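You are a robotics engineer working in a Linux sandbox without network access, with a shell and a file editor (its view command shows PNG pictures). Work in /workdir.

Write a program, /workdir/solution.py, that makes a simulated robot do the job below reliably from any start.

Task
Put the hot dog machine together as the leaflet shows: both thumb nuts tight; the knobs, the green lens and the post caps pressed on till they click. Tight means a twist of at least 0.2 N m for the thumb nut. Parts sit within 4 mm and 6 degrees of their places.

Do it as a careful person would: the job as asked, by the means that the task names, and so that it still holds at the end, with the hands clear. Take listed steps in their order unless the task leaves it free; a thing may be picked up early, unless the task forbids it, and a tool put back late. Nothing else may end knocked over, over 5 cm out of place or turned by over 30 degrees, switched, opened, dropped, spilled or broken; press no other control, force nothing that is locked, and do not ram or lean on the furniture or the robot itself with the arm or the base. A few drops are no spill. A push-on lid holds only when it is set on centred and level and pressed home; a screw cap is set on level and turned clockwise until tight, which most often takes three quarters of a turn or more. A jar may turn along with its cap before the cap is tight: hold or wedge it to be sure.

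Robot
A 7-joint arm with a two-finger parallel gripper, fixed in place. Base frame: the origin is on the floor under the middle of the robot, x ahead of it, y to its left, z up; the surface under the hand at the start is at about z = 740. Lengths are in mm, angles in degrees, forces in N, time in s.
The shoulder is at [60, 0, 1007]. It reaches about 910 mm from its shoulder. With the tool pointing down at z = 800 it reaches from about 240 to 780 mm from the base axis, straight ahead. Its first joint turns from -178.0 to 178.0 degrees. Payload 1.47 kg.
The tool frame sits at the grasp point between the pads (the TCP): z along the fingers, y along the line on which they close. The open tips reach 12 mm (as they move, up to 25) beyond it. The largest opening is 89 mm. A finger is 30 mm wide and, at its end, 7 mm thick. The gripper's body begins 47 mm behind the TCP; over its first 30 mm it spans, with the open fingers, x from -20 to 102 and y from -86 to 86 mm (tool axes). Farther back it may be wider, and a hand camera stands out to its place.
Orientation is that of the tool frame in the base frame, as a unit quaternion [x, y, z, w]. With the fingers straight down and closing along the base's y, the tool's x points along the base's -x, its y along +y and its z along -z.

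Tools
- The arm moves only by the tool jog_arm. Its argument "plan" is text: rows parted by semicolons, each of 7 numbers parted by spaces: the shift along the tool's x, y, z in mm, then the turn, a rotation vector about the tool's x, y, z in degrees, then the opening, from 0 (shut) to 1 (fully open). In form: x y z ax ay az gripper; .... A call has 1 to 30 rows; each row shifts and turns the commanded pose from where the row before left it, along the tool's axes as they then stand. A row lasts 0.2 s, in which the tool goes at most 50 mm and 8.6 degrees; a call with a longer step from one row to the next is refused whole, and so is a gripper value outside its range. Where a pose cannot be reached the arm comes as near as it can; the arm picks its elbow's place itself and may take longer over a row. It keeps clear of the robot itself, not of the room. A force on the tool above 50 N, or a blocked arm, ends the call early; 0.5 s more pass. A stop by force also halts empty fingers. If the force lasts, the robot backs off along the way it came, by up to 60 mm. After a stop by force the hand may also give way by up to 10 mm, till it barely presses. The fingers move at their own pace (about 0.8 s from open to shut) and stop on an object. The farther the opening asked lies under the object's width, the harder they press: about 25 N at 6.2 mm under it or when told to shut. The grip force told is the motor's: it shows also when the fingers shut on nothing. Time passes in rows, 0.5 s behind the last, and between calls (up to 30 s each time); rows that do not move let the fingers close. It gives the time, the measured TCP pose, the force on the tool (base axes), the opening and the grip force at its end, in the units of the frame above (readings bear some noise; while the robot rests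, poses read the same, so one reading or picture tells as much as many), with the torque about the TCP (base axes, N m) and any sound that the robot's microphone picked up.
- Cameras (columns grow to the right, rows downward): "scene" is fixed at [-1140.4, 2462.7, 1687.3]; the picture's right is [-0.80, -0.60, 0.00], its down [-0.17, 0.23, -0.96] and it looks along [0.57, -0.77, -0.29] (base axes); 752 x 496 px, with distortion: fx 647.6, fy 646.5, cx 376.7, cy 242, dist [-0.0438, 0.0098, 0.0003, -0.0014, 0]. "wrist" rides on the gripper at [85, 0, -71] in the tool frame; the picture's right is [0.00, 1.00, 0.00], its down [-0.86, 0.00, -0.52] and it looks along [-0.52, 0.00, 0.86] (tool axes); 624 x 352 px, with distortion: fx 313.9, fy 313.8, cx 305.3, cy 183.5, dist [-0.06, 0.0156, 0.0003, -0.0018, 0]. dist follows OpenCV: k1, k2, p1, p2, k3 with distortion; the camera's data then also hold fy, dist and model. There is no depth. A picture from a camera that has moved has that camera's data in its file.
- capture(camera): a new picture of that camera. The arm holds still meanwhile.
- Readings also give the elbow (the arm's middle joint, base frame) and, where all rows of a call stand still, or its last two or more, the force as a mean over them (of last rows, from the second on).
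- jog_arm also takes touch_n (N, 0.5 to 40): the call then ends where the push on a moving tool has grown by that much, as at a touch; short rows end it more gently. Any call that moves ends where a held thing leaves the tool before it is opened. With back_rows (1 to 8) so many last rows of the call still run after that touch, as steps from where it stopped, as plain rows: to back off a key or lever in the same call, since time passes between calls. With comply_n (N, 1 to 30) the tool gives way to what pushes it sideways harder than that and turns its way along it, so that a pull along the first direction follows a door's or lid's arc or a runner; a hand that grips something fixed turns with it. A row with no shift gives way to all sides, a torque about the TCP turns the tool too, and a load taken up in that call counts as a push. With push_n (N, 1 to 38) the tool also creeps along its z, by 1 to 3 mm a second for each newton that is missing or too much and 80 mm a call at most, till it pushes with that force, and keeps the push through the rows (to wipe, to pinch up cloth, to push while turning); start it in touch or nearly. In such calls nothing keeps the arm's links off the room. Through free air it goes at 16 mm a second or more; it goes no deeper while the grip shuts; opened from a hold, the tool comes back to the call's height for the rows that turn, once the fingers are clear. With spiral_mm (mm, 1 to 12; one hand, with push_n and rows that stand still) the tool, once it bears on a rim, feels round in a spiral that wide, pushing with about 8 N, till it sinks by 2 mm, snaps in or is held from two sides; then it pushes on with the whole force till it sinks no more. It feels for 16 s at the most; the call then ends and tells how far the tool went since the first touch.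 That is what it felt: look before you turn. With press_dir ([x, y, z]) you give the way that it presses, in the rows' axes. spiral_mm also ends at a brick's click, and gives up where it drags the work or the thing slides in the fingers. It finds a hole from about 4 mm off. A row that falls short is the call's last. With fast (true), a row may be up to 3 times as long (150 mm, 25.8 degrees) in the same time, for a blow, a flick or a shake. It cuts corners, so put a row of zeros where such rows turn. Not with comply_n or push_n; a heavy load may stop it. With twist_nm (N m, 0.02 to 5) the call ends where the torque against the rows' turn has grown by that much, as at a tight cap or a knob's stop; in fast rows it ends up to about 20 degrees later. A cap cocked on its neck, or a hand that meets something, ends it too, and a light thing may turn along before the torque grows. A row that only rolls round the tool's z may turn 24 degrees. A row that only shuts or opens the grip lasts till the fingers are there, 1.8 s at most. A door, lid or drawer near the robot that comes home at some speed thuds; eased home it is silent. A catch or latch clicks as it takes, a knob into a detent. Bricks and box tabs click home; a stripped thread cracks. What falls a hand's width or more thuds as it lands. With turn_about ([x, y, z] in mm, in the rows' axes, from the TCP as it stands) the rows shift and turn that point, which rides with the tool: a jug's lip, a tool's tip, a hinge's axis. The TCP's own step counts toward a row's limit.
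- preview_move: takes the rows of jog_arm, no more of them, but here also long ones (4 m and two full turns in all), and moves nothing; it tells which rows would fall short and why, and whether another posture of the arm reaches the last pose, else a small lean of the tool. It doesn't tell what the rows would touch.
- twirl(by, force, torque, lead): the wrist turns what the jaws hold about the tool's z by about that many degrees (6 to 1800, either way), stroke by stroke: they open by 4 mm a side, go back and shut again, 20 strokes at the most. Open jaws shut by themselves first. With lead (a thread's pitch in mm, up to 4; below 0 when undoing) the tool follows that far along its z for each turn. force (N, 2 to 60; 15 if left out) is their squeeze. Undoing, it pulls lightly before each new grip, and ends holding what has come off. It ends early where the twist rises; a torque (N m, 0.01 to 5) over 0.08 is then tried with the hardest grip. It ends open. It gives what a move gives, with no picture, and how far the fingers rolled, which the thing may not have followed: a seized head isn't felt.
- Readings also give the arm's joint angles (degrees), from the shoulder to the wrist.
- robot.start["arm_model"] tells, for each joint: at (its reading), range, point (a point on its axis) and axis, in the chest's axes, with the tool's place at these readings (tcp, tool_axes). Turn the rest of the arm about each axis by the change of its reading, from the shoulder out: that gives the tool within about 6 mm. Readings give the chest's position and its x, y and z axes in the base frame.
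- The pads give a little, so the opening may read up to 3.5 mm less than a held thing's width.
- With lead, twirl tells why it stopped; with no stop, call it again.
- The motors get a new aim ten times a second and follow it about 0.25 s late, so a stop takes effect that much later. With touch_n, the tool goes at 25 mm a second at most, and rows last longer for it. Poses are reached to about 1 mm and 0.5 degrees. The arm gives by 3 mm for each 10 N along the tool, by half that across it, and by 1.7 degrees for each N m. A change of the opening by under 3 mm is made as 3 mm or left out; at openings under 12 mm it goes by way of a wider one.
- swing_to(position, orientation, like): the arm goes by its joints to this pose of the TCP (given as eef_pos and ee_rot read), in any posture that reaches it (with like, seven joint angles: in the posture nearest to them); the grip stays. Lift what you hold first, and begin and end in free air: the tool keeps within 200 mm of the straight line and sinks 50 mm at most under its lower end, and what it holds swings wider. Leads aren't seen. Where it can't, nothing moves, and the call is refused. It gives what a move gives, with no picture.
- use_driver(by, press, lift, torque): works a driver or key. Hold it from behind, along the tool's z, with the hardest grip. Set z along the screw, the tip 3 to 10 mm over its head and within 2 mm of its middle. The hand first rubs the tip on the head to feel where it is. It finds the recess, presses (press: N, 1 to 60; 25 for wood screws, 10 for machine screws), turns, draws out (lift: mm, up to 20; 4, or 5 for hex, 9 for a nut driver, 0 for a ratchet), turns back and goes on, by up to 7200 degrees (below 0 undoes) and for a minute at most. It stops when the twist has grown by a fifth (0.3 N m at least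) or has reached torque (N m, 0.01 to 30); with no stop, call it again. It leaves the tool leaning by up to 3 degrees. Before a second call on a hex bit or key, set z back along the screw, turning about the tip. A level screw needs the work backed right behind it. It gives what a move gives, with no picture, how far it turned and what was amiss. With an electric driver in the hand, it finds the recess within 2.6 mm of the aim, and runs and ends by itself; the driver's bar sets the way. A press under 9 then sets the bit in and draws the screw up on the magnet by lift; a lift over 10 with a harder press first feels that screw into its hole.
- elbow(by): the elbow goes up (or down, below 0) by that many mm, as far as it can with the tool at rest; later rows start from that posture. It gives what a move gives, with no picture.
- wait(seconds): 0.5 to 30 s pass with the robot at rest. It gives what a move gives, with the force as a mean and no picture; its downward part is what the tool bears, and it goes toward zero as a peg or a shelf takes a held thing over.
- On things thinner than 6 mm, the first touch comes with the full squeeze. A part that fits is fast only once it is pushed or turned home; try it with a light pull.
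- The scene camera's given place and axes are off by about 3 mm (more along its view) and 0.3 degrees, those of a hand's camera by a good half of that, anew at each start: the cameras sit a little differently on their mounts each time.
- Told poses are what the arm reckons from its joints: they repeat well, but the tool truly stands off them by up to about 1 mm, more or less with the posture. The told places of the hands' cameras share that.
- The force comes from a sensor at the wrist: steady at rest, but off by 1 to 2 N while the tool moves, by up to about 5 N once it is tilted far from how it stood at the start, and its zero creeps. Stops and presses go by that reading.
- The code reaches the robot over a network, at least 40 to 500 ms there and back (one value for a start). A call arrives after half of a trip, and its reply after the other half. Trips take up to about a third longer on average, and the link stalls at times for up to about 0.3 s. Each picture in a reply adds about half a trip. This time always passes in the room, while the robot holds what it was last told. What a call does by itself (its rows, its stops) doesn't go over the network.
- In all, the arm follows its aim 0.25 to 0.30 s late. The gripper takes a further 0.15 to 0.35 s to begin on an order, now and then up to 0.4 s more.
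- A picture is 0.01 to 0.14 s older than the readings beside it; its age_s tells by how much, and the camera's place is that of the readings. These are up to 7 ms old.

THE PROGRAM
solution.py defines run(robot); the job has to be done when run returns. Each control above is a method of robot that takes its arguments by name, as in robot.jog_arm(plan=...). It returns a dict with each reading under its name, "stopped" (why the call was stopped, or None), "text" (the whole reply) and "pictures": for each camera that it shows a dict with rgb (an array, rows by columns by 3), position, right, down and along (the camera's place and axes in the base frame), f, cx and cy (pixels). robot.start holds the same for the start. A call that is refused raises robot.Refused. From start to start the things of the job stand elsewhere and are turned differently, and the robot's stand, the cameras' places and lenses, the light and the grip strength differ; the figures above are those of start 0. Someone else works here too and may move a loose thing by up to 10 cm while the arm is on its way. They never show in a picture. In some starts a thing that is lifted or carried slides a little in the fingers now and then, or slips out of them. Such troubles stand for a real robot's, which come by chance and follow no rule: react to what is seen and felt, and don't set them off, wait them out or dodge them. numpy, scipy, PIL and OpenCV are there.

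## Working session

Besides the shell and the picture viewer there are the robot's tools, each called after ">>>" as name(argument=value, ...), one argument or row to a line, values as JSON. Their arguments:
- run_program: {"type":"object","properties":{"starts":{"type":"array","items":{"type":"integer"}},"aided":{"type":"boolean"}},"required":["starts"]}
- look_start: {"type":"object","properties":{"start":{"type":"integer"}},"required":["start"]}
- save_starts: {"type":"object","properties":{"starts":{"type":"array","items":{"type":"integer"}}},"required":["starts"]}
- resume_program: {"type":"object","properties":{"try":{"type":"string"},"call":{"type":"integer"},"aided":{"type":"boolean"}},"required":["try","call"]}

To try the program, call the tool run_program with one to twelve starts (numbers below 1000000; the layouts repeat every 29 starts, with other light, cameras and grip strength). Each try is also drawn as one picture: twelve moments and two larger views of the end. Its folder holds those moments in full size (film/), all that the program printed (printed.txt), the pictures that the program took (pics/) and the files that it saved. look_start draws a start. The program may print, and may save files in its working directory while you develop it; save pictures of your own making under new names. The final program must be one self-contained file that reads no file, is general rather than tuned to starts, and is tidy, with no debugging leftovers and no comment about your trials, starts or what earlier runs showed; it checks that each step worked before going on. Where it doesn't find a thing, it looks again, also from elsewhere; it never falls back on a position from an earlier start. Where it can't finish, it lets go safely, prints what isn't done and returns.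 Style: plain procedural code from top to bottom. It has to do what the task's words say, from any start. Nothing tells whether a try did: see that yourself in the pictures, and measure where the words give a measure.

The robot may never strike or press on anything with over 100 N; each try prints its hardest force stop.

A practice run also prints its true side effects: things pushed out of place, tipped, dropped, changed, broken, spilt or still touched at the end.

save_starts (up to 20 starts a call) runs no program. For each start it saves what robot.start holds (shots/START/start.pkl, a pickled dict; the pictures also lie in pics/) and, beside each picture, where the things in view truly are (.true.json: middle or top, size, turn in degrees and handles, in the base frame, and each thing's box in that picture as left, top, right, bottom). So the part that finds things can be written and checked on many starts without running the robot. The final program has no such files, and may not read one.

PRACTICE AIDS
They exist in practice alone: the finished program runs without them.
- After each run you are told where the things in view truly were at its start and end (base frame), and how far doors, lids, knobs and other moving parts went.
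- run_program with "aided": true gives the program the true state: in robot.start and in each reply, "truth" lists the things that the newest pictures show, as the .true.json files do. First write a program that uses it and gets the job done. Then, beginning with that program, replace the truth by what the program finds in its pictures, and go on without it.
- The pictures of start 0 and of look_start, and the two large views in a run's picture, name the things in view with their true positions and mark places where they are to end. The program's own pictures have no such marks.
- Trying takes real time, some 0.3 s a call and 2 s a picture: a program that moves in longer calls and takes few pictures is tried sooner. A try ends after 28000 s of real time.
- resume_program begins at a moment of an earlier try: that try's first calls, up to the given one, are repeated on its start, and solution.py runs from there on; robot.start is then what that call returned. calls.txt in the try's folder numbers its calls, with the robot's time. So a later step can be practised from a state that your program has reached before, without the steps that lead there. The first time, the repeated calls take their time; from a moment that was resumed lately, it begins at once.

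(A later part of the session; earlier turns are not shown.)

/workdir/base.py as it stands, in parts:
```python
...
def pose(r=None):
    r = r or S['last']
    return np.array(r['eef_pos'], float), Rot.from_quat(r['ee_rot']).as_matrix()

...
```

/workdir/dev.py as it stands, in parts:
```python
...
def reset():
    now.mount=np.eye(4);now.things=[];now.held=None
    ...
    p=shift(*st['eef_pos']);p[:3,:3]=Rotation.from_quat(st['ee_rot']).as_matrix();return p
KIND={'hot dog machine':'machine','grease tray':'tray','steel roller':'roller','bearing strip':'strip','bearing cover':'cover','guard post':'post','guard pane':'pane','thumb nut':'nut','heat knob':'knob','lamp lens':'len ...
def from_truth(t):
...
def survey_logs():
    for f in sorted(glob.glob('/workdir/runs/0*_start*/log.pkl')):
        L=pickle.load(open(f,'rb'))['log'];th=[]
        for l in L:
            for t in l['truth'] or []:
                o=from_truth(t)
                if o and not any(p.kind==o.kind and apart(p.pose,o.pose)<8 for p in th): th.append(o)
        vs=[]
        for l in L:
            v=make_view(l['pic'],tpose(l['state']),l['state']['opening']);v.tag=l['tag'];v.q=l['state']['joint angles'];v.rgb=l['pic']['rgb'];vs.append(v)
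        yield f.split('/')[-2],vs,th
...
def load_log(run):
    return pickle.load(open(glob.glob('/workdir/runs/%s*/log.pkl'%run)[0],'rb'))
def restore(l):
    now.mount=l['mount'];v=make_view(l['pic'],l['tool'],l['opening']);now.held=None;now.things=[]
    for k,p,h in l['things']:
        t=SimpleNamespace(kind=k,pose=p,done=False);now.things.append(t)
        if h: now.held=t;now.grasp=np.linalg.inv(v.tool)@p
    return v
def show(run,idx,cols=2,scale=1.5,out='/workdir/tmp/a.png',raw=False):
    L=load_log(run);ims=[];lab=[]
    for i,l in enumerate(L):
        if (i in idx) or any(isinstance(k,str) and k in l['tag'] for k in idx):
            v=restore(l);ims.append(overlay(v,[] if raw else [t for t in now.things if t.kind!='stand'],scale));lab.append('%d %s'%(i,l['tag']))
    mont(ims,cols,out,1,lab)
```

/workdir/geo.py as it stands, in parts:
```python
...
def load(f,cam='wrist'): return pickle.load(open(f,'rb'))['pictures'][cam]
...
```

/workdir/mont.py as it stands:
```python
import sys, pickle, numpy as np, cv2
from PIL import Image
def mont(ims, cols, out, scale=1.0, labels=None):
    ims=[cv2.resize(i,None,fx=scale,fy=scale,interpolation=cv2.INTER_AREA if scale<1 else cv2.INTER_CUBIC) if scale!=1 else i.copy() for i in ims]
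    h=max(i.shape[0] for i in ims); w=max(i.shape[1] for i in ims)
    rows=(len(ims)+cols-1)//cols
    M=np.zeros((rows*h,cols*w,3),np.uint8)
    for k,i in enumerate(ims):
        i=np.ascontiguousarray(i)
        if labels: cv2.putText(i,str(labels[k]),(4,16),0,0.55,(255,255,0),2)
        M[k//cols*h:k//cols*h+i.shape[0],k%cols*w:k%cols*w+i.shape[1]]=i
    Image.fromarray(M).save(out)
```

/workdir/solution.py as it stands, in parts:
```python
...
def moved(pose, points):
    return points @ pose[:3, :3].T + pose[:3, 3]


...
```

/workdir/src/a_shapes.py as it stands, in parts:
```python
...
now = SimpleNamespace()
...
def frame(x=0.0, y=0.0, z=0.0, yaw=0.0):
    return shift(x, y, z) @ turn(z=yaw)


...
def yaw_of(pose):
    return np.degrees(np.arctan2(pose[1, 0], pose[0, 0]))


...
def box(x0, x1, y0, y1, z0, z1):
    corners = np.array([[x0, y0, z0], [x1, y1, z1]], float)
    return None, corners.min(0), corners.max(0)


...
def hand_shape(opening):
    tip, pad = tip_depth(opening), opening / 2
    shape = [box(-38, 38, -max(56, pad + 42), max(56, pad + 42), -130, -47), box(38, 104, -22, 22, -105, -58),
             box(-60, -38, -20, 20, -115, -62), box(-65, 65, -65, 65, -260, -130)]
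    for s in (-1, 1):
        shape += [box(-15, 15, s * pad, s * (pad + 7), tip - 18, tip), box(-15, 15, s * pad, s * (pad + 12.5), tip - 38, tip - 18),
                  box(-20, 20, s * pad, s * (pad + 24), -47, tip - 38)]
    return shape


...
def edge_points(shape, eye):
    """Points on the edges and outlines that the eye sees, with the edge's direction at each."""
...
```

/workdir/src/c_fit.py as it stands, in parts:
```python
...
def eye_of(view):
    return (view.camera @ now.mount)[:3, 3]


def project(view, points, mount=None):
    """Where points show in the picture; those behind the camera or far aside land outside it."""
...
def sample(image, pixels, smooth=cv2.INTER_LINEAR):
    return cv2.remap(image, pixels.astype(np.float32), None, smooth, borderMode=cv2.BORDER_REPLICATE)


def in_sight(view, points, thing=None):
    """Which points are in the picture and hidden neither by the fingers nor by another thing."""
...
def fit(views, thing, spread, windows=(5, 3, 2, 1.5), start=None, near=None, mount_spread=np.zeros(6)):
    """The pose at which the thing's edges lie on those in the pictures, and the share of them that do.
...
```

```bash
cd /workdir && cut -c1-700 runs/012_start1/printed.txt | grep -v "let go" | grep -v "grip t" | head -100; tail -4 runs/012_start2/calls.txt; python -c "
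from dev import *
show('012_start1',['grip nut','set nut','done nut','over knob','hover knob','hover post','over post','stuck post','hover pane','over pane','stuck pane','done pane'],3,1)"
```

```text
machine [377.01 -48.36 740.  ] 94.51876071486558 0.8339654445849136 [ 0.43  1.49 -0.7  -0.11 -0.01 -0.1 ] ['cover', 'cover', 'knob', 'machine', 'nut', 'pane', 'post', 'post', 'roller', 'roller', 'roller', 'roller', 'roller', 'stand', 'strip', 'strip', 'tray']
== tray cost 7.0 open 28 roll 46 -77 tilt 0
    look [ 1.07  0.01  0.    0.    0.   -0.03] q0.55
    held [-0.75  0.22 -0.03 -0.22  0.09 -0.12] q0.44
    held [-0.41  0.63  0.26 -0.86  0.02  0.05] q0.50
    touch True [0.03 0.29 0.   0.   0.   0.1 ]
    seen [-1.49  0.78  0.29 -2.18 -0.03  0.08] q0.48
== strip cost 8.6 open 28 roll -12 32 tilt 0
    local [ 0.46  0.35  0.07 -0.    0.    0.01] q0.64
    look [-0.51  0.82  0.    0.    0.   -0.03] q0.90
    held [ 0.37  0.82  0.16 -0.38 -0.21 -0.04] q0.88
    held [ 0.16  0.14 -0.33 -0.41 -0.05 -0.09] q0.77
    touch True [-0.04  0.13  7.62 -0.   -0.11 -0.16]
    pushed [-0.09  0.08 -1.57  1.52  0.86 -2.11]
    push t141 F [1.2, 1.6, 5.1] open 12.8 stop  {'the tool went since the first touch': [-1.0, 0.4, -1.1]}
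    seen [ 0.72  0.24 -0.69 -0.43 -0.23 -0.28] q0.96
== strip cost 8.7 open 28 roll -53 -10 tilt 0
    local [-0.09 -0.19  0.02  0.    0.   -0.04] q0.68
    look [-0.11 -0.04  0.    0.    0.   -0.32] q0.78
    held [ 0.08  0.37 -0.17  0.14  0.15 -0.16] q0.78
    held [ 0.02  0.12 -0.03 -0.1  -0.05  0.1 ] q0.70
    touch True [-0.19  0.4  -0.25  0.    0.11  0.07]
    seen [-0.65  0.2  -1.15  0.11  0.36  0.02] q0.96
== roller cost 8.1 open 40 roll -29 -79 tilt 0
    local [-0.02 -0.08  0.14  0.    0.   -0.02] q0.91
    look [ 0.69  0.08  0.    0.    0.   -0.34] q0.71
    held [ 0.   -0.08  1.35 -0.   -0.   -0.22] q0.91
    held [-0.01  1.01 -0.43 -0.    0.88 -0.32] q0.82
    touch True [-0.26  0.1  -0.    0.01  0.16  0.1 ]
    seen [-3.49  0.04 -3.62 -0.    1.01 -0.27] q0.69
== roller cost 10.8 open 40 roll -34 -78 tilt 0
    local [ 0.15  0.01  0.03  0.    0.   -0.02] q0.83
    look [ 1.53  1.73  0.    0.    0.   -0.34] q0.80
    BUMP t224 F [-0.1, -1.8, 0.2] open 39.3 stop stopped in row 7: the force on the tool changed by {}
    held [-0.   -0.29  0.87 -0.   -0.24 -0.12] q0.94
    held [-0.    0.95  1.04 -0.   -0.25 -0.07] q0.91
    touch True [ 0.12 -0.86  0.4  -0.16  0.17  0.1 ]
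    seen [-1.84 -0.06 -1.45 -0.    0.73 -0.21] q0.79
== roller cost 11.3 open 40 roll -39 -77 tilt 0
    local [ 0.14 -0.21  0.37  0.    0.    0.02] q0.79
    look [ 1.25 -1.19  0.    0.    0.   -1.27] q0.62
    held [ 0.01 -0.08  0.92  0.    0.34  0.16] q0.96
    held [-0.11  0.81 -2.03 -0.    2.03 -0.33] q0.48
    touch True [ 0.01 -0.91  0.2  -0.01 -0.16 -0.06]
    seen [-0.97  0.47  1.05 -0.   -0.28 -0.01] q0.87
== roller cost 11.8 open 34 roll -43 -75 tilt 0
    local [ 0.02 -0.29  0.01  0.    0.    0.  ] q0.65
    look [ 1.16  0.43  0.    0.    0.   -0.43] q0.74
    held [-0.   -0.16  1.15  0.   -0.05 -0.06] q0.98
    held [-0.    0.65 -0.31 -0.    0.87  0.06] q0.78
    touch True [ 0.12 -0.57  1.9   0.25  0.07 -0.06]
    seen [-1.89  0.64 -1.74  0.    0.73  0.1 ] q0.84
== roller cost 9.8 open 40 roll -47 -73 tilt 0
    local [-0.69 -0.11 -0.13  0.    0.   -0.06] q0.96
    look [ 0.84  1.89  0.    0.    0.   -0.39] q0.81
    held [ 0.   -0.21  0.85  0.    0.14  0.07] q0.96
    held [-0.03  1.2  -0.42 -0.    0.84 -0.17] q0.71
    touch True [ 0.46 -0.39  1.7  -0.32  0.01  0.1 ]
    seen [ 0.11  0.07  1.76 -0.   -0.47  0.  ] q0.91
== cover cost 10.4 open 52 roll 55 35 tilt 0
    local [ 0.42 -0.39 -0.11  0.    0.    0.01] q0.89
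    look [ 0.48 -0.36  0.    0.    0.   -0.31] q0.92
    held [-0.25  0.28 -0.34 -0.06  0.38  0.05] q0.76
    held [-0.07 -0.4   0.01  0.    0.37  0.08] q0.86
    touch True [ 0.4  -0.43 -0.19 -0.01 -0.23 -0.16]
    seen [-0.34 -0.04 -0.46 -0.11 -0.43 -0.06] q0.95
== cover cost 9.4 open 58 roll -121 -13 tilt 0
    local [-0.06 -0.   -0.08  0.   -0.   -0.11] q0.91
    look [ 1.18 -0.45  0.    0.    0.   -0.42] q0.98
    held [ 0.76  0.39 -0.27  0.    0.4   0.04] q0.95
    held [-1.18  0.08 -0.44 -0.04  0.19 -0.  ] q0.90
    touch True [ 0.43  0.04 35.39 -0.   -0.11 -0.16]
    pushed [ 2.08 -0.9  -0.8  -0.07  1.15 -0.28]
    push t424 F [1.4, -0.3, 2.5] open 42.0 stop  {'the tool went since the first touch': [-2.5, 0.4, -0.6]}
    seen [ 1.61 -0.98 -0.5  -0.08  0.11 -0.29] q0.95
== nut cost 8.2 open 42 roll 0 6 tilt 0
    local [-0.03 -0.32 -0.1   0.    0.   -0.01] q0.74
    look [-0.23 -0.65  0.    0.    0.    0.  ] q0.64
    held [-1.53  0.56 -1.14 -0.03 -0.43  0.  ] q0.60
    held [-1.15  0.2  -0.66  0.   -0.32  0.  ] q0.52
    touch True [ 0.13 -0.56 11.   -0.16  0.2  -0.17]
    pushed [-0.35 -0.94  5.12  0.12 -1.03 -0.06]
    push t460 F [-0.2, 0.3, 0.1] open 25.2 stop stopped in row 8: it sank and bears again, or is h {'the tool went since the first touch': [-0.5, 0.1, -0.2]}
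    twirl [  -1.23   -1.44    0.8     1.37   -1.44 -169.91] time_s: 524.7
eef_pos: [387.4, -198.8, 877.0]
ee_rot: [0.134, 0.991, -0.01, 0.006]
contact_force: [0.2, 0.1, -0.2]
mean force: [-0.1, 0.34, -0.18]
moment: [-0.02, 0.04, 0.01]
opening: 38.1
grasp_force: 0.1
joint angles: [-34.8, -9.8, 3.8, 143.8, -0.2, 44.9, 164.5]
elbow: [64.0, 2.0, 1304.9]
chest position: [-0.1, -0.0, 1007.1]
chest axes: [[1.0, 0.0, 0.0], [0.0, 1.0, 0.0], [0.0, 0.0, 1.0]]
fingers
    twirl [  -0.73   -1.5    -2.5     0.5    -0.72 -160.25] time_s: 586.6
eef_pos: [388.0, -199.3, 873.7]
ee_rot: [0.05, 0.999, -0.005, 0.002]
contact_force: [-0.3, 0.3, -0.2]
216 376.0 s jog_arm
217 376.1 s capture
218 377.3 s jog_arm
219 381.0 s jog_arm
```

View /workdir/tmp/a.png

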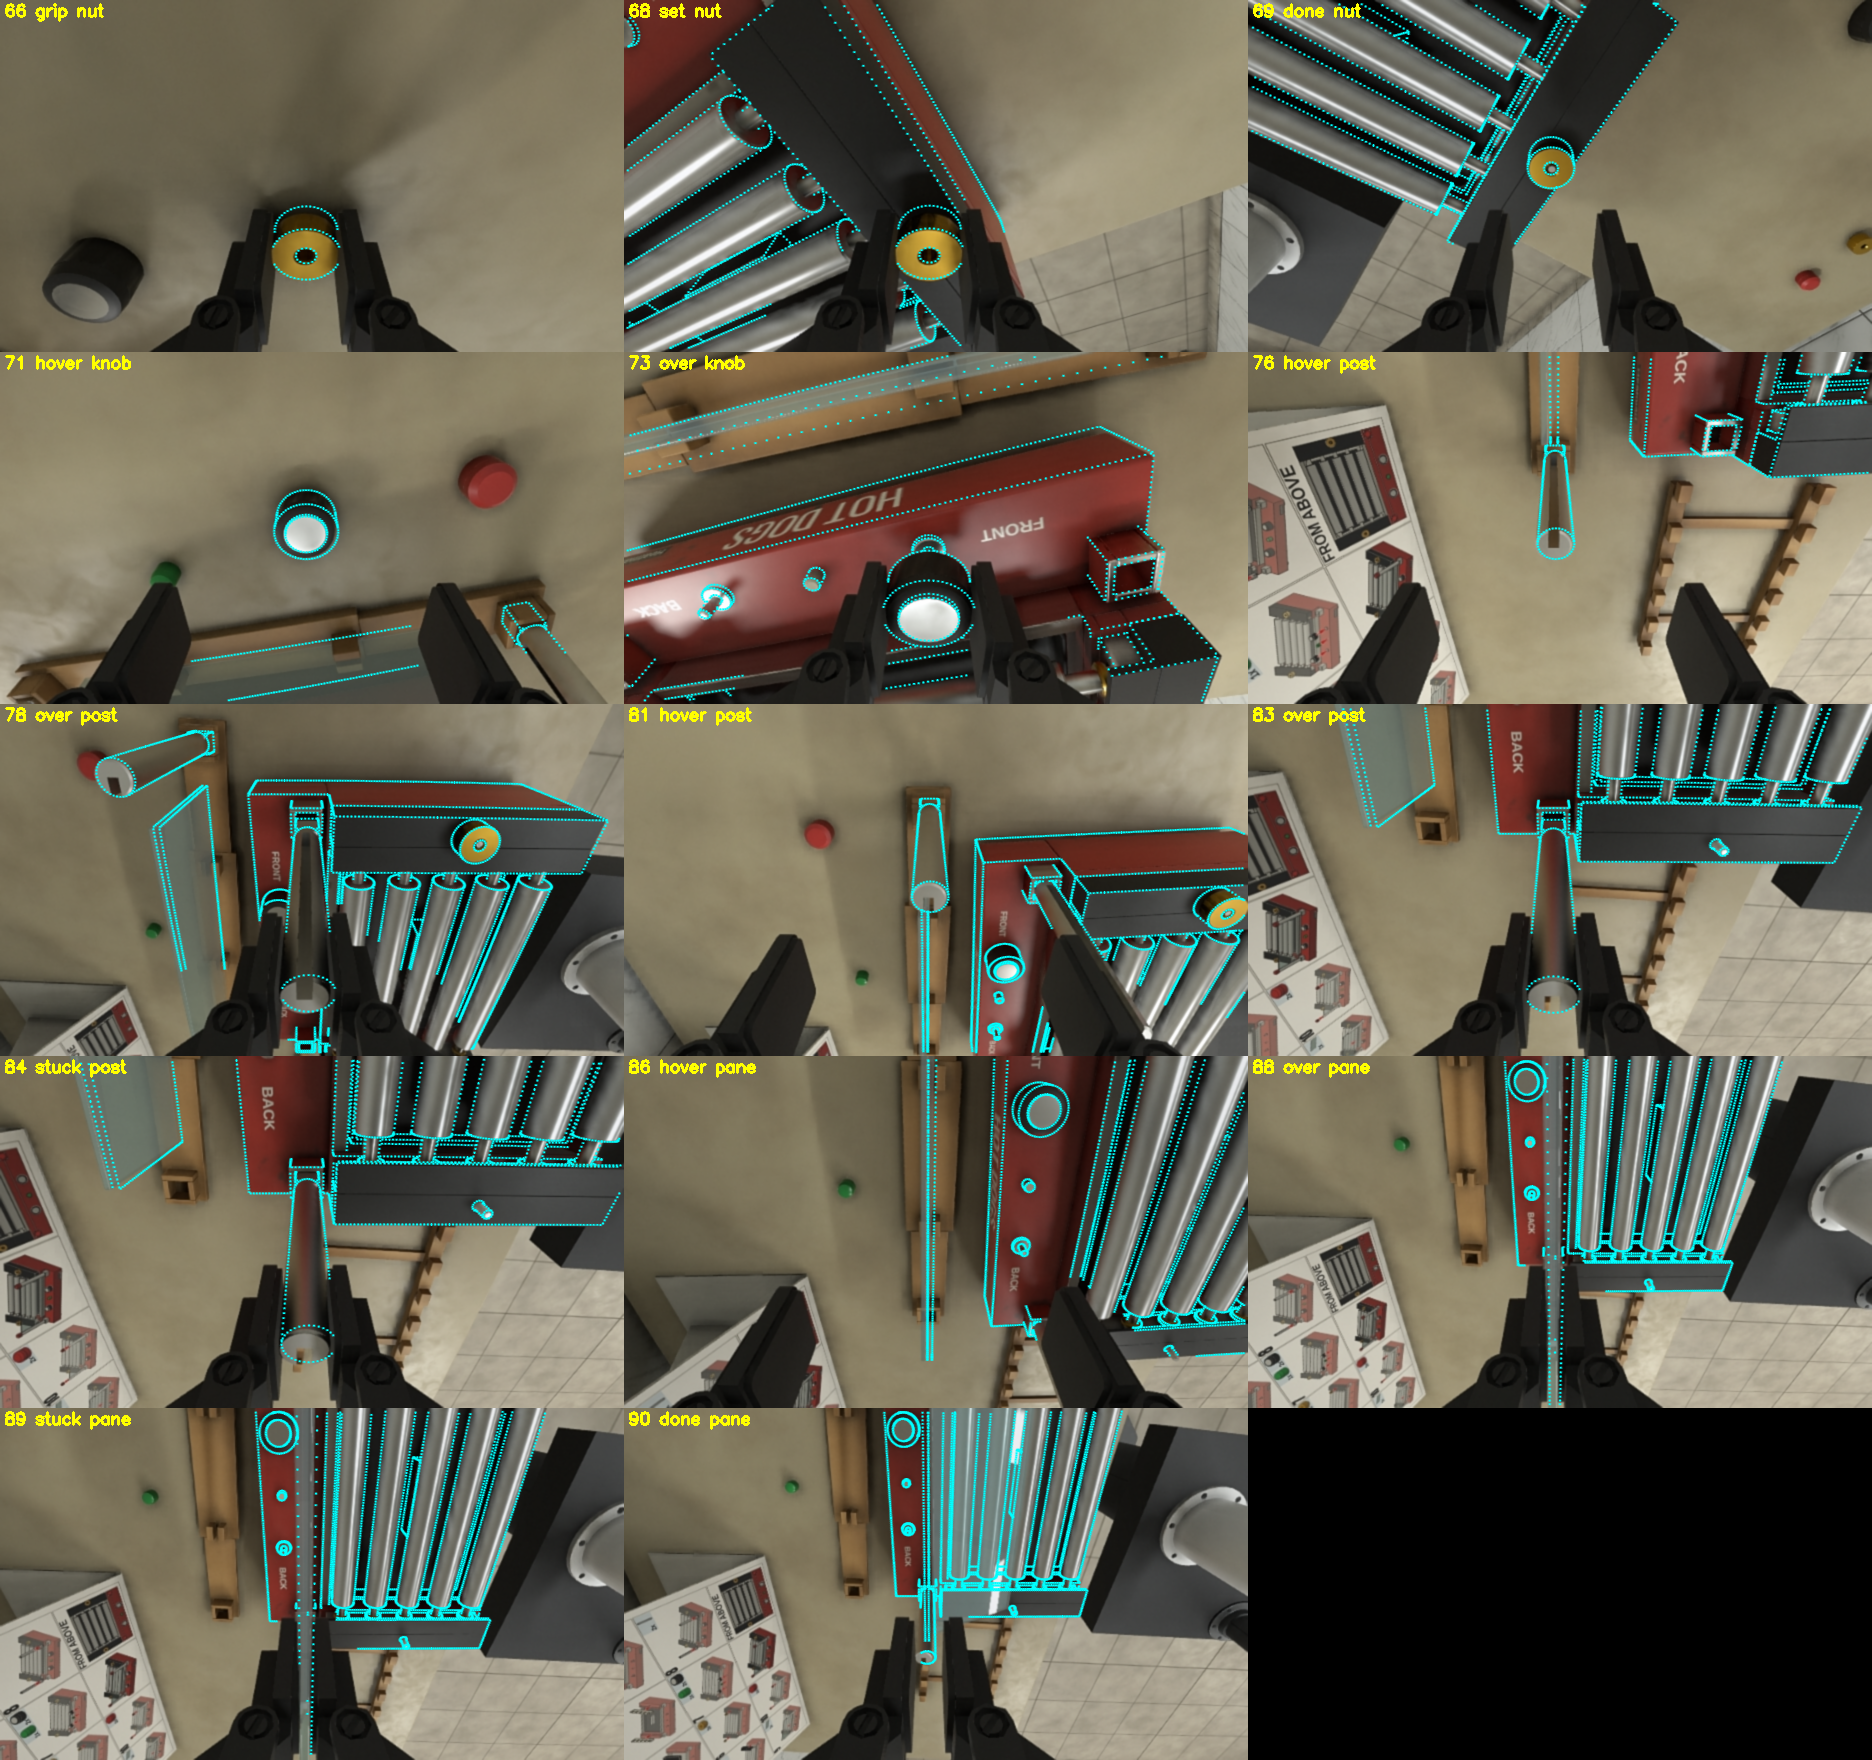

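```bash
cd /workdir && grep -n -A60 "twirl" runs/012_start1/printed.txt | grep -v -E "eef_pos|ee_rot|contact_f|mean f|joint ang|elbow|chest|grasp_f" | cut -c1-200 | head -24; grep twirl runs/012_start1/calls.txt; python - <<'E'
from dev import *
for run in ('012_start1','012_start2'):
  seen={}
  for l in load_log(run):
    for t in l['truth'] or []:
        if t['name'] in('guard post','guard pane','thumb nut','heat knob','guard rest','roller rest','lamp lens','post cap'): seen[str(t)]=l['tag']
  for k,v in seen.items(): print(v,k.replace("'",""))
E
```

```text
105:    twirl [  -1.23   -1.44    0.8     1.37   -1.44 -169.91] time_s: 524.7
110-moment: [-0.02, 0.04, 0.01]
111-opening: 38.1
117-fingers
118:    twirl [  -0.73   -1.5    -2.5     0.5    -0.72 -160.25] time_s: 586.6
123-moment: [-0.05, -0.05, 0.01]
124-opening: 38.1
130-fin
131:    twirl [-0.19 -1.03 -3.   -0.56 -0.25 61.7 ] time_s: 631.9
136-moment: [-0.03, -0.03, 0.01]
137-opening: 38.4
143-fi
144-    let go t634 F [-0.3, 0.2, 0.1] open 33.2 stop  {}
145-    seen [-0.47 -1.77 -2.05  0.43 -0.08 -0.  ] q0.86
146-nut NO PLAN
147-lens NO PLAN
148-== knob cost 6.8 open 50 roll -4 1 tilt 0
149-    local [ 0.28 -0.3   0.34  0.    0.    0.06] q0.69
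150-    look [0.69 0.12 0.   0.   0.   0.  ] q0.57
151-    grip t650 F [-0.3, 0.0, 0.2] open 32.8 stop  {}
152-    held [-0.28  0.37 -0.21 -0.08 -0.24 -0.  ] q0.51
153-    held [-1.01  0.01 -0.65 -0.07  0.03 -0.  ] q0.57
154-    touch True [-0.31 -0.47  4.2  -0.11 -0.01 -0.19]
155-    pushed [-0.25 -0.51 -0.6   0.25 -1.47 -0.07]
231 524.7 s twirl
232 586.6 s twirl
233 631.9 s twirl
hover post {name: guard post, centre: [591.0, 142.0, 823.0], size: [18.0, 18.0, 150.0], yaw: 91.0, tilt: 0, foot_top_z: [748.0, 898.0]}
grip post {name: guard post, centre: [595.0, -232.0, 823.0], size: [18.0, 18.0, 150.0], yaw: -89.0, tilt: 0, foot_top_z: [748.0, 898.0]}
hover pane {name: guard pane, centre: [595.0, -45.0, 804.0], size: [296.0, 4.0, 112.0], yaw: -89.0, tilt: 3, foot_top_z: [748.0, 860.0]}
hover nut {name: thumb nut, centre: [556.0, -447.0, 747.0], size: [26.0, 26.0, 14.0], yaw: 153.0, tilt: 0, foot_top_z: [740.0, 754.0]}
hover knob {name: heat knob, centre: [695.0, -106.0, 750.0], size: [34.0, 34.0, 20.0], yaw: 62.0, tilt: 0, foot_top_z: [740.0, 760.0]}
grip nut {name: thumb nut, centre: [557.0, -446.0, 747.0], size: [26.0, 26.0, 14.0], yaw: 153.0, tilt: 0, foot_top_z: [740.0, 754.0]}
over nut {name: thumb nut, centre: [388.0, -199.0, 880.0], size: [26.0, 26.0, 14.0], yaw: 169.0, tilt: 0, foot_top_z: [873.0, 887.0]}
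set nut {name: thumb nut, centre: [388.0, -199.0, 861.0], size: [26.0, 26.0, 14.0], yaw: 169.0, tilt: 0, foot_top_z: [854.0, 868.0]}
done pane {name: thumb nut, centre: [388.0, -199.0, 855.0], size: [26.0, 26.0, 14.0], yaw: 145.0, tilt: 0, foot_top_z: [848.0, 862.0]}
grip knob {name: heat knob, centre: [695.0, -105.0, 750.0], size: [34.0, 34.0, 20.0], yaw: 62.0, tilt: 0, foot_top_z: [740.0, 760.0]}
over knob {name: heat knob, centre: [519.0, -97.0, 831.0], size: [34.0, 34.0, 20.0], yaw: 64.0, tilt: 0, foot_top_z: [821.0, 841.0]}
done pane {name: heat knob, centre: [518.0, -98.0, 807.0], size: [34.0, 34.0, 20.0], yaw: 64.0, tilt: 0, foot_top_z: [797.0, 817.0]}
grip post {name: guard post, centre: [592.0, 142.0, 823.0], size: [18.0, 18.0, 150.0], yaw: 91.0, tilt: 0, foot_top_z: [748.0, 898.0]}
over post {name: guard post, centre: [501.0, -186.0, 903.0], size: [18.0, 18.0, 150.0], yaw: 94.0, tilt: 0, foot_top_z: [828.0, 978.0]}
stuck pane {name: guard post, centre: [500.0, -187.0, 870.0], size: [18.0, 18.0, 150.0], yaw: 94.0, tilt: 0, foot_top_z: [795.0, 945.0]}
over post {name: guard post, centre: [477.0, 109.0, 903.0], size: [18.0, 18.0, 150.0], yaw: -86.0, tilt: 0, foot_top_z: [828.0, 978.0]}
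stuck post {name: guard post, centre: [478.0, 108.0, 888.0], size: [18.0, 18.0, 150.0], yaw: -86.0, tilt: 0, foot_top_z: [813.0, 963.0]}
stuck pane {name: guard post, centre: [477.0, 108.0, 870.0], size: [18.0, 18.0, 150.0], yaw: -86.0, tilt: 0, foot_top_z: [795.0, 945.0]}
grip pane {name: guard pane, centre: [595.0, -45.0, 804.0], size: [296.0, 4.0, 112.0], yaw: -89.0, tilt: 0, foot_top_z: [748.0, 860.0]}
over pane {name: guard pane, centre: [489.0, -39.0, 1013.0], size: [296.0, 4.0, 112.0], yaw: -85.0, tilt: 0, foot_top_z: [956.0, 1070.0]}
stuck pane {name: guard pane, centre: [489.0, -39.0, 1001.0], size: [296.0, 4.0, 112.0], yaw: -85.0, tilt: 0, foot_top_z: [945.0, 1057.0]}
done pane {name: guard post, centre: [504.0, -188.0, 870.0], size: [18.0, 18.0, 150.0], yaw: 94.0, tilt: 3, foot_top_z: [795.0, 946.0]}
done pane {name: guard post, centre: [479.0, 108.0, 870.0], size: [18.0, 18.0, 150.0], yaw: -86.0, tilt: 2, foot_top_z: [795.0, 945.0]}
done pane {name: guard pane, centre: [434.0, -42.0, 875.0], size: [296.0, 4.0, 112.0], yaw: -85.0, tilt: 118, foot_top_z: [847.0, 903.0]}
grip cover {name: guard post, centre: [609.0, 111.0, 823.0], size: [18.0, 18.0, 150.0], yaw: 98.0, tilt: 0, foot_top_z: [748.0, 898.0]}
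grip cover {name: guard post, centre: [664.0, -259.0, 823.0], size: [18.0, 18.0, 150.0], yaw: -82.0, tilt: 0, foot_top_z: [748.0, 898.0]}
grip cover {name: guard pane, centre: [639.0, -73.0, 804.0], size: [296.0, 4.0, 112.0], yaw: -82.0, tilt: 3, foot_top_z: [748.0, 860.0]}
far {name: thumb nut, centre: [566.0, -557.0, 747.0], size: [26.0, 26.0, 14.0], yaw: 34.0, tilt: 0, foot_top_z: [740.0, 754.0]}
cal {name: heat knob, centre: [590.0, -395.0, 750.0], size: [34.0, 34.0, 20.0], yaw: 20.0, tilt: 0, foot_top_z: [740.0, 760.0]}
low {name: heat knob, centre: [731.0, -263.0, 750.0], size: [34.0, 34.0, 20.0], yaw: 50.0, tilt: 0, foot_top_z: [740.0, 760.0]}
grip strip {name: lamp lens, centre: [591.0, 385.0, 747.0], size: [16.0, 16.0, 15.0], yaw: -88.0, tilt: 0, foot_top_z: [740.0, 755.0]}
done cover {name: roller rest, centre: [416.0, 262.0, 751.0], size: [156.0, 238.0, 23.0], yaw: 0.0, tilt: 0, foot_top_z: [740.0, 763.0]}
place cover {name: guard rest, centre: [636.0, -74.0, 753.0], size: [410.0, 50.0, 26.0], yaw: -82.0, tilt: 0, foot_top_z: [740.0, 766.0]}
```

```bash
cd /workdir && python - <<'E'
from dev import *
for run in ('012_start2','012_start1'):
  for l in load_log(run):
    if l['tag'].split()[0] in('grip','over'):
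        k=l['tag'].split()[1]
        c=[(np.linalg.norm(np.array(t['centre'])-l['tool'][:3,3]),i,t) for i,t in enumerate(l['truth']) if KIND.get(t['name'])==k]
        if c:
            t=min(c)[2];print(l['tag'][:9],moved(np.linalg.inv(l['tool']),np.array(t['centre'])).round(1),t['tilt'],t['foot_top_z'][1]-t['foot_top_z'][0],end=' | ' if l['tag'][0]=='g' else '\n')
E
cat > tw.py <<'E'
def run(robot):
    r=robot.start
    for by,force in ((720,15),(720,15),(720,25),(720,25),(720,25),(720,25)):
        r=robot.twirl(by=by,force=force,torque=0.3,lead=1.0)
        c=robot.capture(camera='wrist')
        print(r['time_s'],r['eef_pos'],r['moment'],r['stopped'],'|',r['text'][r['text'].index('fingers'):],[(t['centre'],t['yaw']) for t in c['truth'] if 'nut' in t['name']],list(r)[-4:])
        if r['stopped']: break
E
cp tw.py solution.py
```

```text
grip tray [-1.5  0.2 20.5] 0 26.0 | over tray [-0.9  0.4 20.6] 0 27.0
grip stri [-25.   -0.2  23.7] 0 28.0 | over stri [-25.   -0.3  23.6] 1 29.0
grip stri [-24.6   0.6  23.9] 0 28.0 | over stri [-25.1  -0.2  25.9] 2 35.0
grip roll [-1.2 -0.3 17.5] 4 26.0 | over roll [-0.5 -0.1 17.7] 5 26.0
grip roll [-1.2  0.5 18. ] 5 26.0 | over roll [-1.2  0.1 18.2] 5 27.0
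grip roll [-1.  -0.2 20.9] 6 26.0 | over roll [-0.1  0.3 20.6] 5 27.0
grip roll [-0.7 -0.4 17.5] 6 26.0 | over roll [-0.6  0.8 18. ] 6 26.0
grip roll [-1.6  0.3 17.5] 6 26.0 | over roll [-1.5  0.5 17.3] 6 27.0
grip cove [ 0.2 -0.  28.8] 0 23.0 | over cove [-0.3 -0.1 28.6] 0 23.0
grip cove [-1.1  0.2 29. ] 0 23.0 | grip tray [-1.   0.  20.7] 0 26.0 | over tray [-0.8 -0.  21.1] 0 26.0
grip stri [-25.2   0.   23.2] 0 28.0 | over stri [-24.5   0.3  23.5] 0 29.0
grip stri [-23.9  -0.1  23.7] 0 28.0 | over stri [-23.8   0.4  23.5] 1 28.0
grip roll [-1.  -0.2 18.1] 6 26.0 | over roll [-1.   0.2 17.8] 6 28.0
grip roll [-1.3  0.5 19.7] 11 28.0 | over roll [-1.4  0.4 19.4] 11 30.0
grip roll [-1.2 -0.  17.9] 11 28.0 | over roll [-0.6 -0.5 18.4] 11 30.0
grip roll [-1.3 -0.2 17.2] 6 26.0 | over roll [-0.9  0.  17.5] 7 28.0
grip roll [-1.   0.6 18.2] 12 28.0 | over roll [-1.6 -0.4 18.2] 11 28.0
grip cove [-0.7 -0.6 29.1] 0 23.0 | over cove [-0.6 -0.1 28.6] 0 24.0
grip cove [ 1.2  0.6 28.7] 0 23.0 | over cove [ 1.2 -0.3 28.7] 0 23.0
grip nut [ 0.5 -0.3 21.2] 0 14.0 | over nut [ 0.2  0.5 20.8] 0 14.0
grip knob [-0.6 -0.  18.4] 0 20.0 | over knob [-0.7 -0.5 18.6] 0 20.0
grip post [ 0.6  0.2 72. ] 0 150.0 | over post [ 0.3  0.  72.2] 0 150.0
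grip post [ 0.8  0.3 71.9] 0 150.0 | over post [ 0.9  1.1 71.7] 0 150.0
grip pane [ 0.2  0.3 52.6] 0 112.0 | over pane [-0.   0.5 51.8] 0 114.0
```

>>> resume_program(
  try="012_start1",
  call=230,
  aided=true,
)

```text
start 1: the program ran to its end; ended at 632 s after 8 calls; force stops 0; side effects: none; picture: runs/013_start1/film.png
truly, at the start (base frame, mm): hot dog machine middle [408.0, -46.0, 800.0], turned 94.0 degrees; grease tray middle [399.0, -339.0, 753.0], turned 1.0 degrees; steel roller middle [397.0, 368.0, 764.0], turned 1.0 degrees; steel roller middle [397.0, 326.0, 764.0], turned 1.0 degrees; steel roller middle [398.0, 282.0, 764.0], turned 1.0 degrees; steel roller middle [398.0, 236.0, 764.0], turned 1.0 degrees; steel roller middle [399.0, 192.0, 764.0], turned 1.0 degrees; bearing strip middle [350.0, 424.0, 754.0], turned -89.0 degrees; bearing cover middle [416.0, -474.0, 751.0], turned -88.0 degrees; guard post middle [591.0, 142.0, 823.0], turned 91.0 degrees; bearing strip middle [434.0, 519.0, 754.0], turned 132.0 degrees; bearing cover middle [376.0, -535.0, 751.0], turned -90.0 degrees; guard post middle [595.0, -232.0, 823.0], turned -89.0 degrees; guard pane middle [595.0, -45.0, 804.0], turned -89.0 degrees; thumb nut middle [556.0, -447.0, 747.0], turned 153.0 degrees; heat knob middle [695.0, -106.0, 750.0], turned 62.0 degrees
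truly, at the end (base frame, mm): hot dog machine middle [408.0, -46.0, 800.0], turned 94.0 degrees; grease tray middle [377.0, -47.0, 803.0], turned -85.0 degrees; steel roller middle [304.0, -54.0, 835.0], turned -86.0 degrees; steel roller middle [341.0, -51.0, 835.0], turned -86.0 degrees; steel roller middle [377.0, -48.0, 835.0], turned -86.0 degrees; steel roller middle [413.0, -46.0, 835.0], turned -86.0 degrees; steel roller middle [449.0, -43.0, 835.0], turned -86.0 degrees; bearing cover middle [388.0, -191.0, 836.0], turned -86.0 degrees; guard post middle [591.0, 142.0, 823.0], turned 91.0 degrees; bearing cover middle [364.0, 95.0, 836.0], turned 94.0 degrees; guard post middle [595.0, -232.0, 823.0], turned -89.0 degrees; guard pane middle [595.0, -45.0, 804.0], turned -89.0 degrees; thumb nut middle [388.0, -199.0, 855.0], turned 151.0 degrees; heat knob middle [695.0, -106.0, 750.0], turned 62.0 degrees; post cap middle [402.0, -605.0, 748.0], turned -165.0 degrees; thumb nut middle [476.0, -598.0, 747.0], turned 3.0 degrees
511.4 [388.0, -199.5, 878.5] [-0.08, 0.02, 0.01] None | fingers rolled: 720.0
strokes: 6 [([388.0, -199.0, 859.0], 170.0)] ['fingers rolled', 'strokes', 'truth', 'pictures']
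562.9 [387.7, -199.5, 875.3] [-0.03, -0.04, 0.0] None | fingers rolled: 720.0
strokes: 6 [([388.0, -199.0, 857.0], 169.0)] ['fingers rolled', 'strokes', 'truth', 'pictures']
617.6 [387.3, -199.3, 873.6] [-0.01, -0.07, 0.01] None | fingers rolled: 720.0
strokes: 6 [([388.0, -199.0, 855.0], 170.0)] ['fingers rolled', 'strokes', 'truth', 'pictures']
631.7 [387.6, -199.1, 873.4] [-0.03, -0.04, 0.01] the twist at the wrist rose to the torque asked for | fingers rolled: 1.0
strokes: 2
stopped: the twist at the wrist rose to the torque asked for [([388.0, -199.0, 855.0], 151.0)] ['fingers rolled', 'strokes', 'truth', 'pictures']
```

```bash
cd /workdir && python - <<'E'
from dev import *
L=load_log('012_start1');ims=[]
for tag in ('done nut','done roller'):
    l=[l for l in L if l['tag']==tag][-1];v=restore(l);print(v.opening)
    im=(np.clip(l['pic']['rgb'][190:352,190:420]/255.,0,1)**.5*255).astype(np.uint8);im=cv2.resize(im,None,fx=4,fy=4,interpolation=cv2.INTER_CUBIC)
    sh=hand_shape(v.opening)[7:]
    P,A=edge_points(sh,moved(np.linalg.inv(v.tool),eye_of(v)))
    for a in project(v,moved(v.tool,P))-[190,190]: cv2.circle(im,tuple(np.round(((a+.5)*4-.5)*16).astype(int)),20,(0,255,255),-1,cv2.LINE_AA,4)
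    ims.append(im)
mont(ims,2,'tmp/a.png')
E
```

```text
33.2
30.8
```

View /workdir/tmp/a.png

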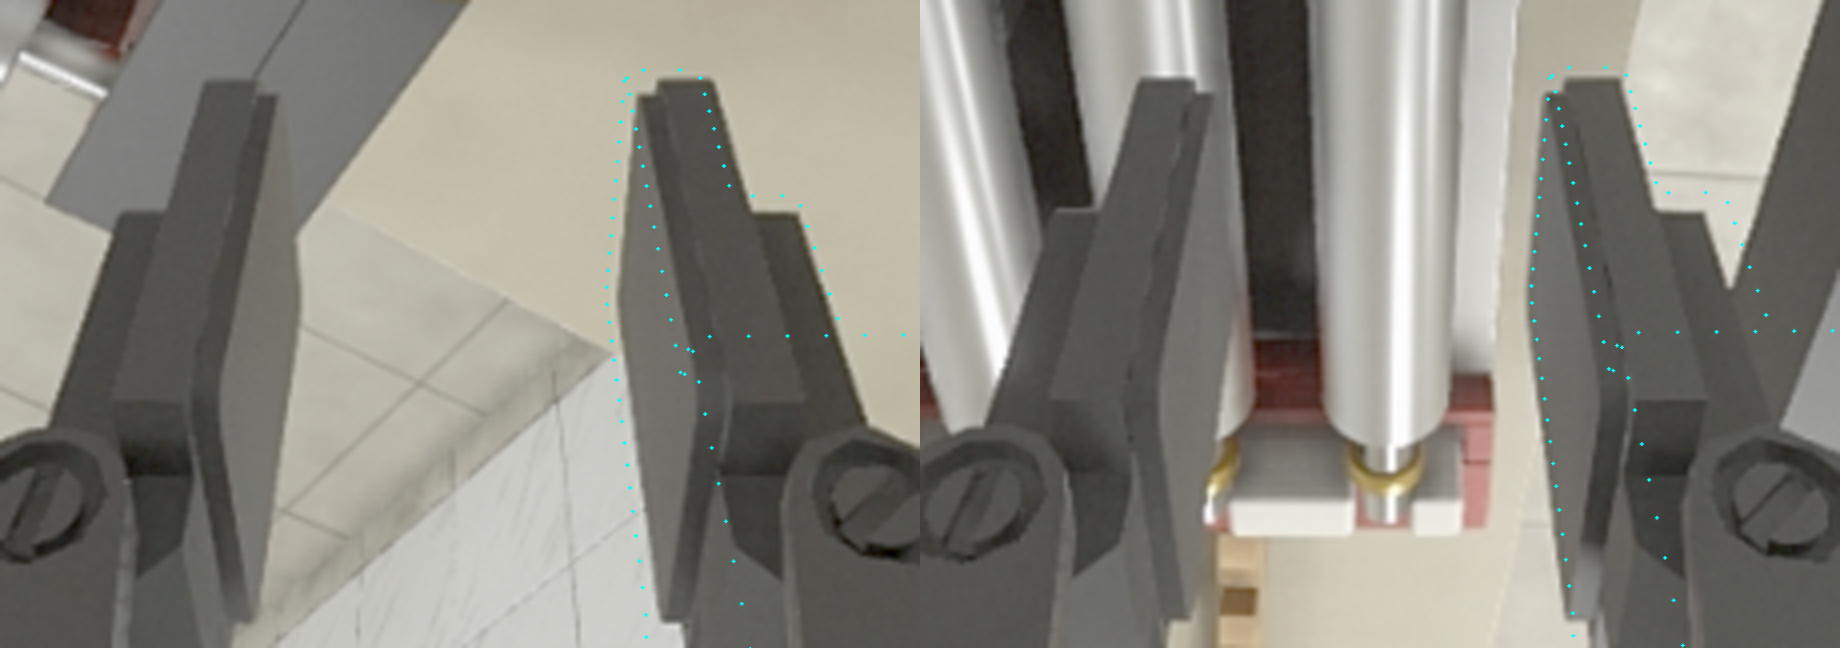

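```bash
cd /workdir && python - <<'E'
s=open('src/a_shapes.py').read()
s=s.replace("box(-15, 15, s * pad, s * (pad + 7), tip - 18, tip), box(-15, 15, s * pad, s * (pad + 12.5), tip - 38, tip - 18),\n                  box(-20, 20, s * pad, s * (pad + 24), -47, tip - 38)]",
"box(-15, 15, s * pad, s * (pad + 7), tip - 38, tip), box(-11, 11, s * pad, s * (pad + 12.5), tip - 38, tip - 12),\n                  box(-16, 16, s * (pad + 4), s * (pad + 24), -47, tip - 36)]")
open('src/a_shapes.py','w').write(s)
E
cat > t10.py <<'E'
from dev import *
ang=np.linspace(0,2*np.pi,8,endpoint=False)
ring=lambda r,z:np.c_[r*np.cos(ang),r*np.sin(ang),0*ang+z]
line=lambda a,b,y,z,n=9:np.c_[np.linspace(a,b,n),np.full(n,y),np.full(n,z)]
PT={'mach_top':('machine',np.vstack([line(-100,100,-118,54),[[s*156,y,85] for s in(-1,1) for y in(-70,-40,40,70)]])),'well':('machine',np.vstack([line(-80,80,y,50) for y in(-40,0,40)])),
'tray':('tray',np.vstack([line(-90,90,y,2) for y in(-50,50)])),'handle':('tray',line(-30,30,0,26)),'strip':('strip',np.array([[x,0,28] for x in(-54,-18,18,54)])),
'roller':('roller',line(-100,100,0,6)),'ring':('roller',np.array([[s*126.5,y,5] for s in(-1,1) for y in(-4,0,4)])),'cover':('cover',line(-80,80,15,23)),'nut':('nut',ring(8.5,14)),'lens':('lens',ring(3,14)),'knobdisc':('knob',ring(5,20)),'knobrim':('knob',ring(14.5,18)),'cap':('cap',ring(7,16)),'post':('post',ring(4,150)[2:7]),'holder':('holder',np.vstack([line(-160,160,y,8) for y in(-12,12)])),'pane':('pane',line(-120,120,0,90))}
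out={k:[] for k in list(PT)+['table']}
for name,vs,th in survey_logs():
    reset();m=[t for t in th if t.kind=='machine'][0];now.things=th
    m.pose,q=fit([v for v in vs if v.tag=='cal'],m,[5,5,0,0,0,3],(7,5,3,2),mount_spread=[2,2,2,.2,.2,.2])
    a=(yaw_of(m.pose)+180)%180-90;G=moved(frame(*m.pose[:2,3],740,a),np.array([[x,y,0] for x in range(-60,380,20) for y in range(-500,500,20)],float))
    T=[]
    for v in vs:
        s=in_sight(v,G)
        if s.sum()>20: T.append(sample(v.image,project(v,G[s])[None])[0])
    ref=np.median(np.vstack(T),0);print(name,ref,[int(np.median(t[:,1])) for t in T])
    f=lambda c:np.c_[np.log((c+4).mean(1)/(ref+4).mean()),np.log((c[:,0]+4)/(c[:,1]+4)*(ref[1]+4)/(ref[0]+4)),np.log((c[:,2]+4)/(c[:,1]+4)*(ref[1]+4)/(ref[2]+4))]
    out['table'].append(f(np.vstack(T))[::10])
    for k,(kind,P) in PT.items():
        for t in th:
            if t.kind==kind:
                for v in vs:
                    p=t.pose
                    if not in_sight(v,moved(p,P),t).any(): continue
                    if kind not in('machine','holder'): p,q=fit([v],t,[2,2,0,0,0,1],(3,2))
                    s=in_sight(v,moved(p,P),t)
                    if s.any(): out[k].append(f(sample(v.image,project(v,moved(p,P)[s])[None])[0]))
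import matplotlib;matplotlib.use('Agg')
E
sed -i '$d' t10.py; cat >> t10.py <<'E'
for k,v in out.items():
    v=np.vstack(v);print('%-9s'%k,len(v),*[np.percentile(v[:,i],[1,10,50,90,99]) for i in range(3)])
pickle.dump(out,open('tmp/col.pkl','wb'))
E
python t10.py
```

```text
009_start29 [122.92 118.57  96.82] [110, 114, 118, 112, 105, 112, 118, 129, 123, 123, 131, 122, 124, 41, 113]
009_start30 [132.57 122.18  94.61] [108, 107, 129, 122, 122, 116, 111, 107, 138, 149, 139, 118, 133, 49, 130]
009_start45 [123.65 116.84  92.71] [95, 84, 104, 99, 100, 84, 104, 121, 122, 131, 118, 115, 131, 41, 132]
010_start31 [124.22 110.23  86.81] [104, 113, 106, 105, 114, 122, 120, 115, 100, 34, 105]
010_start34 [138.15 131.5  105.27] [129, 122, 123, 141, 135, 125, 148, 144, 129, 46, 140]
010_start38 [148.43 140.82 115.01] [131, 118, 127, 146, 153, 159, 142, 123, 140, 51, 147]
010_start40 [140.45 120.2   89.73] [110, 113, 113, 129, 130, 135, 129, 114, 123, 41, 110]
010_start43 [144.47 126.59  98.12] [118, 117, 108, 128, 132, 140, 142, 132, 120, 39, 131]
010_start48 [125.78 121.21 101.28] [117, 110, 118, 121, 124, 133, 120, 127, 119, 42, 126]
010_start49 [123.92 115.48  90.86] [101, 114, 112, 118, 120, 130, 115, 120, 113, 40, 120]
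010_start51 [154.37 135.93  99.52] [127, 126, 122, 133, 142, 143, 157, 134, 145, 40, 151]
010_start52 [139.57 135.65 110.72] [125, 126, 133, 150, 131, 141, 141, 143, 134, 48, 149]
010_start53 [136.1  124.67  97.04] [115, 116, 125, 128, 132, 135, 132, 131, 117, 41, 131]
010_start54 [142.55 127.73 100.83] [112, 109, 102, 139, 135, 147, 134, 126, 122, 41, 140]
010_start57 [119.56 112.53  86.61] [95, 102, 105, 109, 115, 129, 133, 122, 128, 43, 109]Traceback (most recent call last):
  File "/workdir/t10.py", line 9, in <module>
    for name,vs,th in survey_logs():
                      ~~~~~~~~~~~^^
  File "/workdir/dev.py", line 19, in survey_logs
    L=pickle.load(open(f,'rb'))['log'];th=[]
      ~~~~~~~~~~~~~~~~~~~~~~~~~^^^^^^^
TypeError: list indices must be integers or slices, not str
```

```bash
cd /workdir && sed -i "s#runs/0\*_start\*/log.pkl'))#runs/009_start*/log.pkl')+glob.glob('/workdir/runs/010_start*/log.pkl'))#" dev.py && sed -i "s/;print(name,ref,.*//" t10.py && python t10.py && python - <<'E'
import pickle,numpy as np,cv2
from mont import mont
o=pickle.load(open('/workdir/tmp/col.pkl','rb'));ims=[];lab=[]
for k,v in o.items():
    v=np.vstack(v);im=np.zeros((240,480,3),np.uint8);t=np.vstack(o['table'])
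    for d,c in((t,(70,70,70)),(v,(0,255,0))):
        for (a,b,x0) in((1,2,0),(0,2,240)):
            x=np.clip(120+d[:,a]*(100 if a else 70),0,239).astype(int)+x0;y=np.clip(80-d[:,b]*100,0,239).astype(int);im[y,x]=c
    im[:,240]=90;im[0]=90;im[:,0]=200;ims.append(im);lab.append(k)
mont(ims,4,'/workdir/tmp/a.png',1,lab)
E
```

```text
mach_top  1508 [-0.49 -0.37 -0.19  0.16  0.4 ] [0.2  0.32 0.7  0.86 0.9 ] [0.02 0.04 0.1  0.18 0.2 ]
well      2767 [-0.3  -0.15  0.09  0.57  0.79] [-0.1  -0.06 -0.04 -0.02  0.01] [0.08 0.1  0.14 0.19 0.24]
tray      1519 [-1.22 -1.08 -0.89 -0.68 -0.52] [-0.07 -0.05 -0.03 -0.    0.22] [0.08 0.12 0.15 0.17 0.2 ]
handle    814 [-0.13  0.    0.2   0.51  0.76] [-0.14 -0.07 -0.05 -0.03 -0.01] [0.08 0.1  0.13 0.18 0.27]
strip     321 [0.39 0.58 0.67 0.75 0.79] [-0.12 -0.09 -0.06 -0.04 -0.02] [0.13 0.15 0.17 0.2  0.28]
roller    3379 [-0.21 -0.07  0.25  0.69  0.79] [-0.12 -0.08 -0.05 -0.03 -0.  ] [0.1  0.12 0.17 0.22 0.28]
ring      1988 [-0.52 -0.36 -0.11  0.36  0.53] [-0.03  0.01  0.11  0.17  0.23] [-0.61 -0.44 -0.26 -0.02  0.09]
cover     1106 [-1.1  -0.99 -0.86 -0.57 -0.27] [-0.1  -0.08 -0.06 -0.04 -0.02] [0.12 0.15 0.17 0.2  0.22]
nut       558 [-0.46 -0.41 -0.29 -0.15  0.06] [0.15 0.17 0.2  0.22 0.23] [-1.02 -0.97 -0.88 -0.78 -0.66]
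lens      327 [-0.49 -0.45 -0.29  0.04  0.15] [-1.   -0.96 -0.83 -0.28 -0.18] [-0.49 -0.47 -0.41  0.05  0.1 ]
knobdisc  944 [-0.13 -0.09  0.09  0.25  0.31] [-0.18 -0.07 -0.05 -0.03 -0.02] [0.07 0.08 0.11 0.16 0.18]
knobrim   948 [-1.3  -1.16 -0.81 -0.41  0.04] [-0.17 -0.06 -0.02  0.01  0.03] [-0.03 -0.01  0.06  0.14  0.18]
cap       557 [-0.49 -0.39 -0.3  -0.18  0.04] [0.02 0.76 0.92 0.97 1.  ] [0.01 0.06 0.09 0.12 0.17]
post      591 [-1.23 -0.77  0.07  0.3   0.59] [-0.08 -0.06 -0.04  0.06  0.17] [-0.17 -0.03  0.12  0.17  0.21]
holder    820 [-0.63 -0.33 -0.07  0.04  0.15] [-0.11 -0.06  0.17  0.22  0.24] [-0.29 -0.24 -0.18  0.09  0.14]
pane      956 [-0.32 -0.11  0.02  0.11  0.18] [-0.17 -0.16 -0.07  0.06  0.12] [-0.12 -0.04  0.08  0.14  0.15]
table     6392 [-1.22 -0.8   0.    0.2   0.5 ] [-0.16 -0.04  0.01  0.04  0.23] [-0.23 -0.04 -0.01  0.14  0.18]
```

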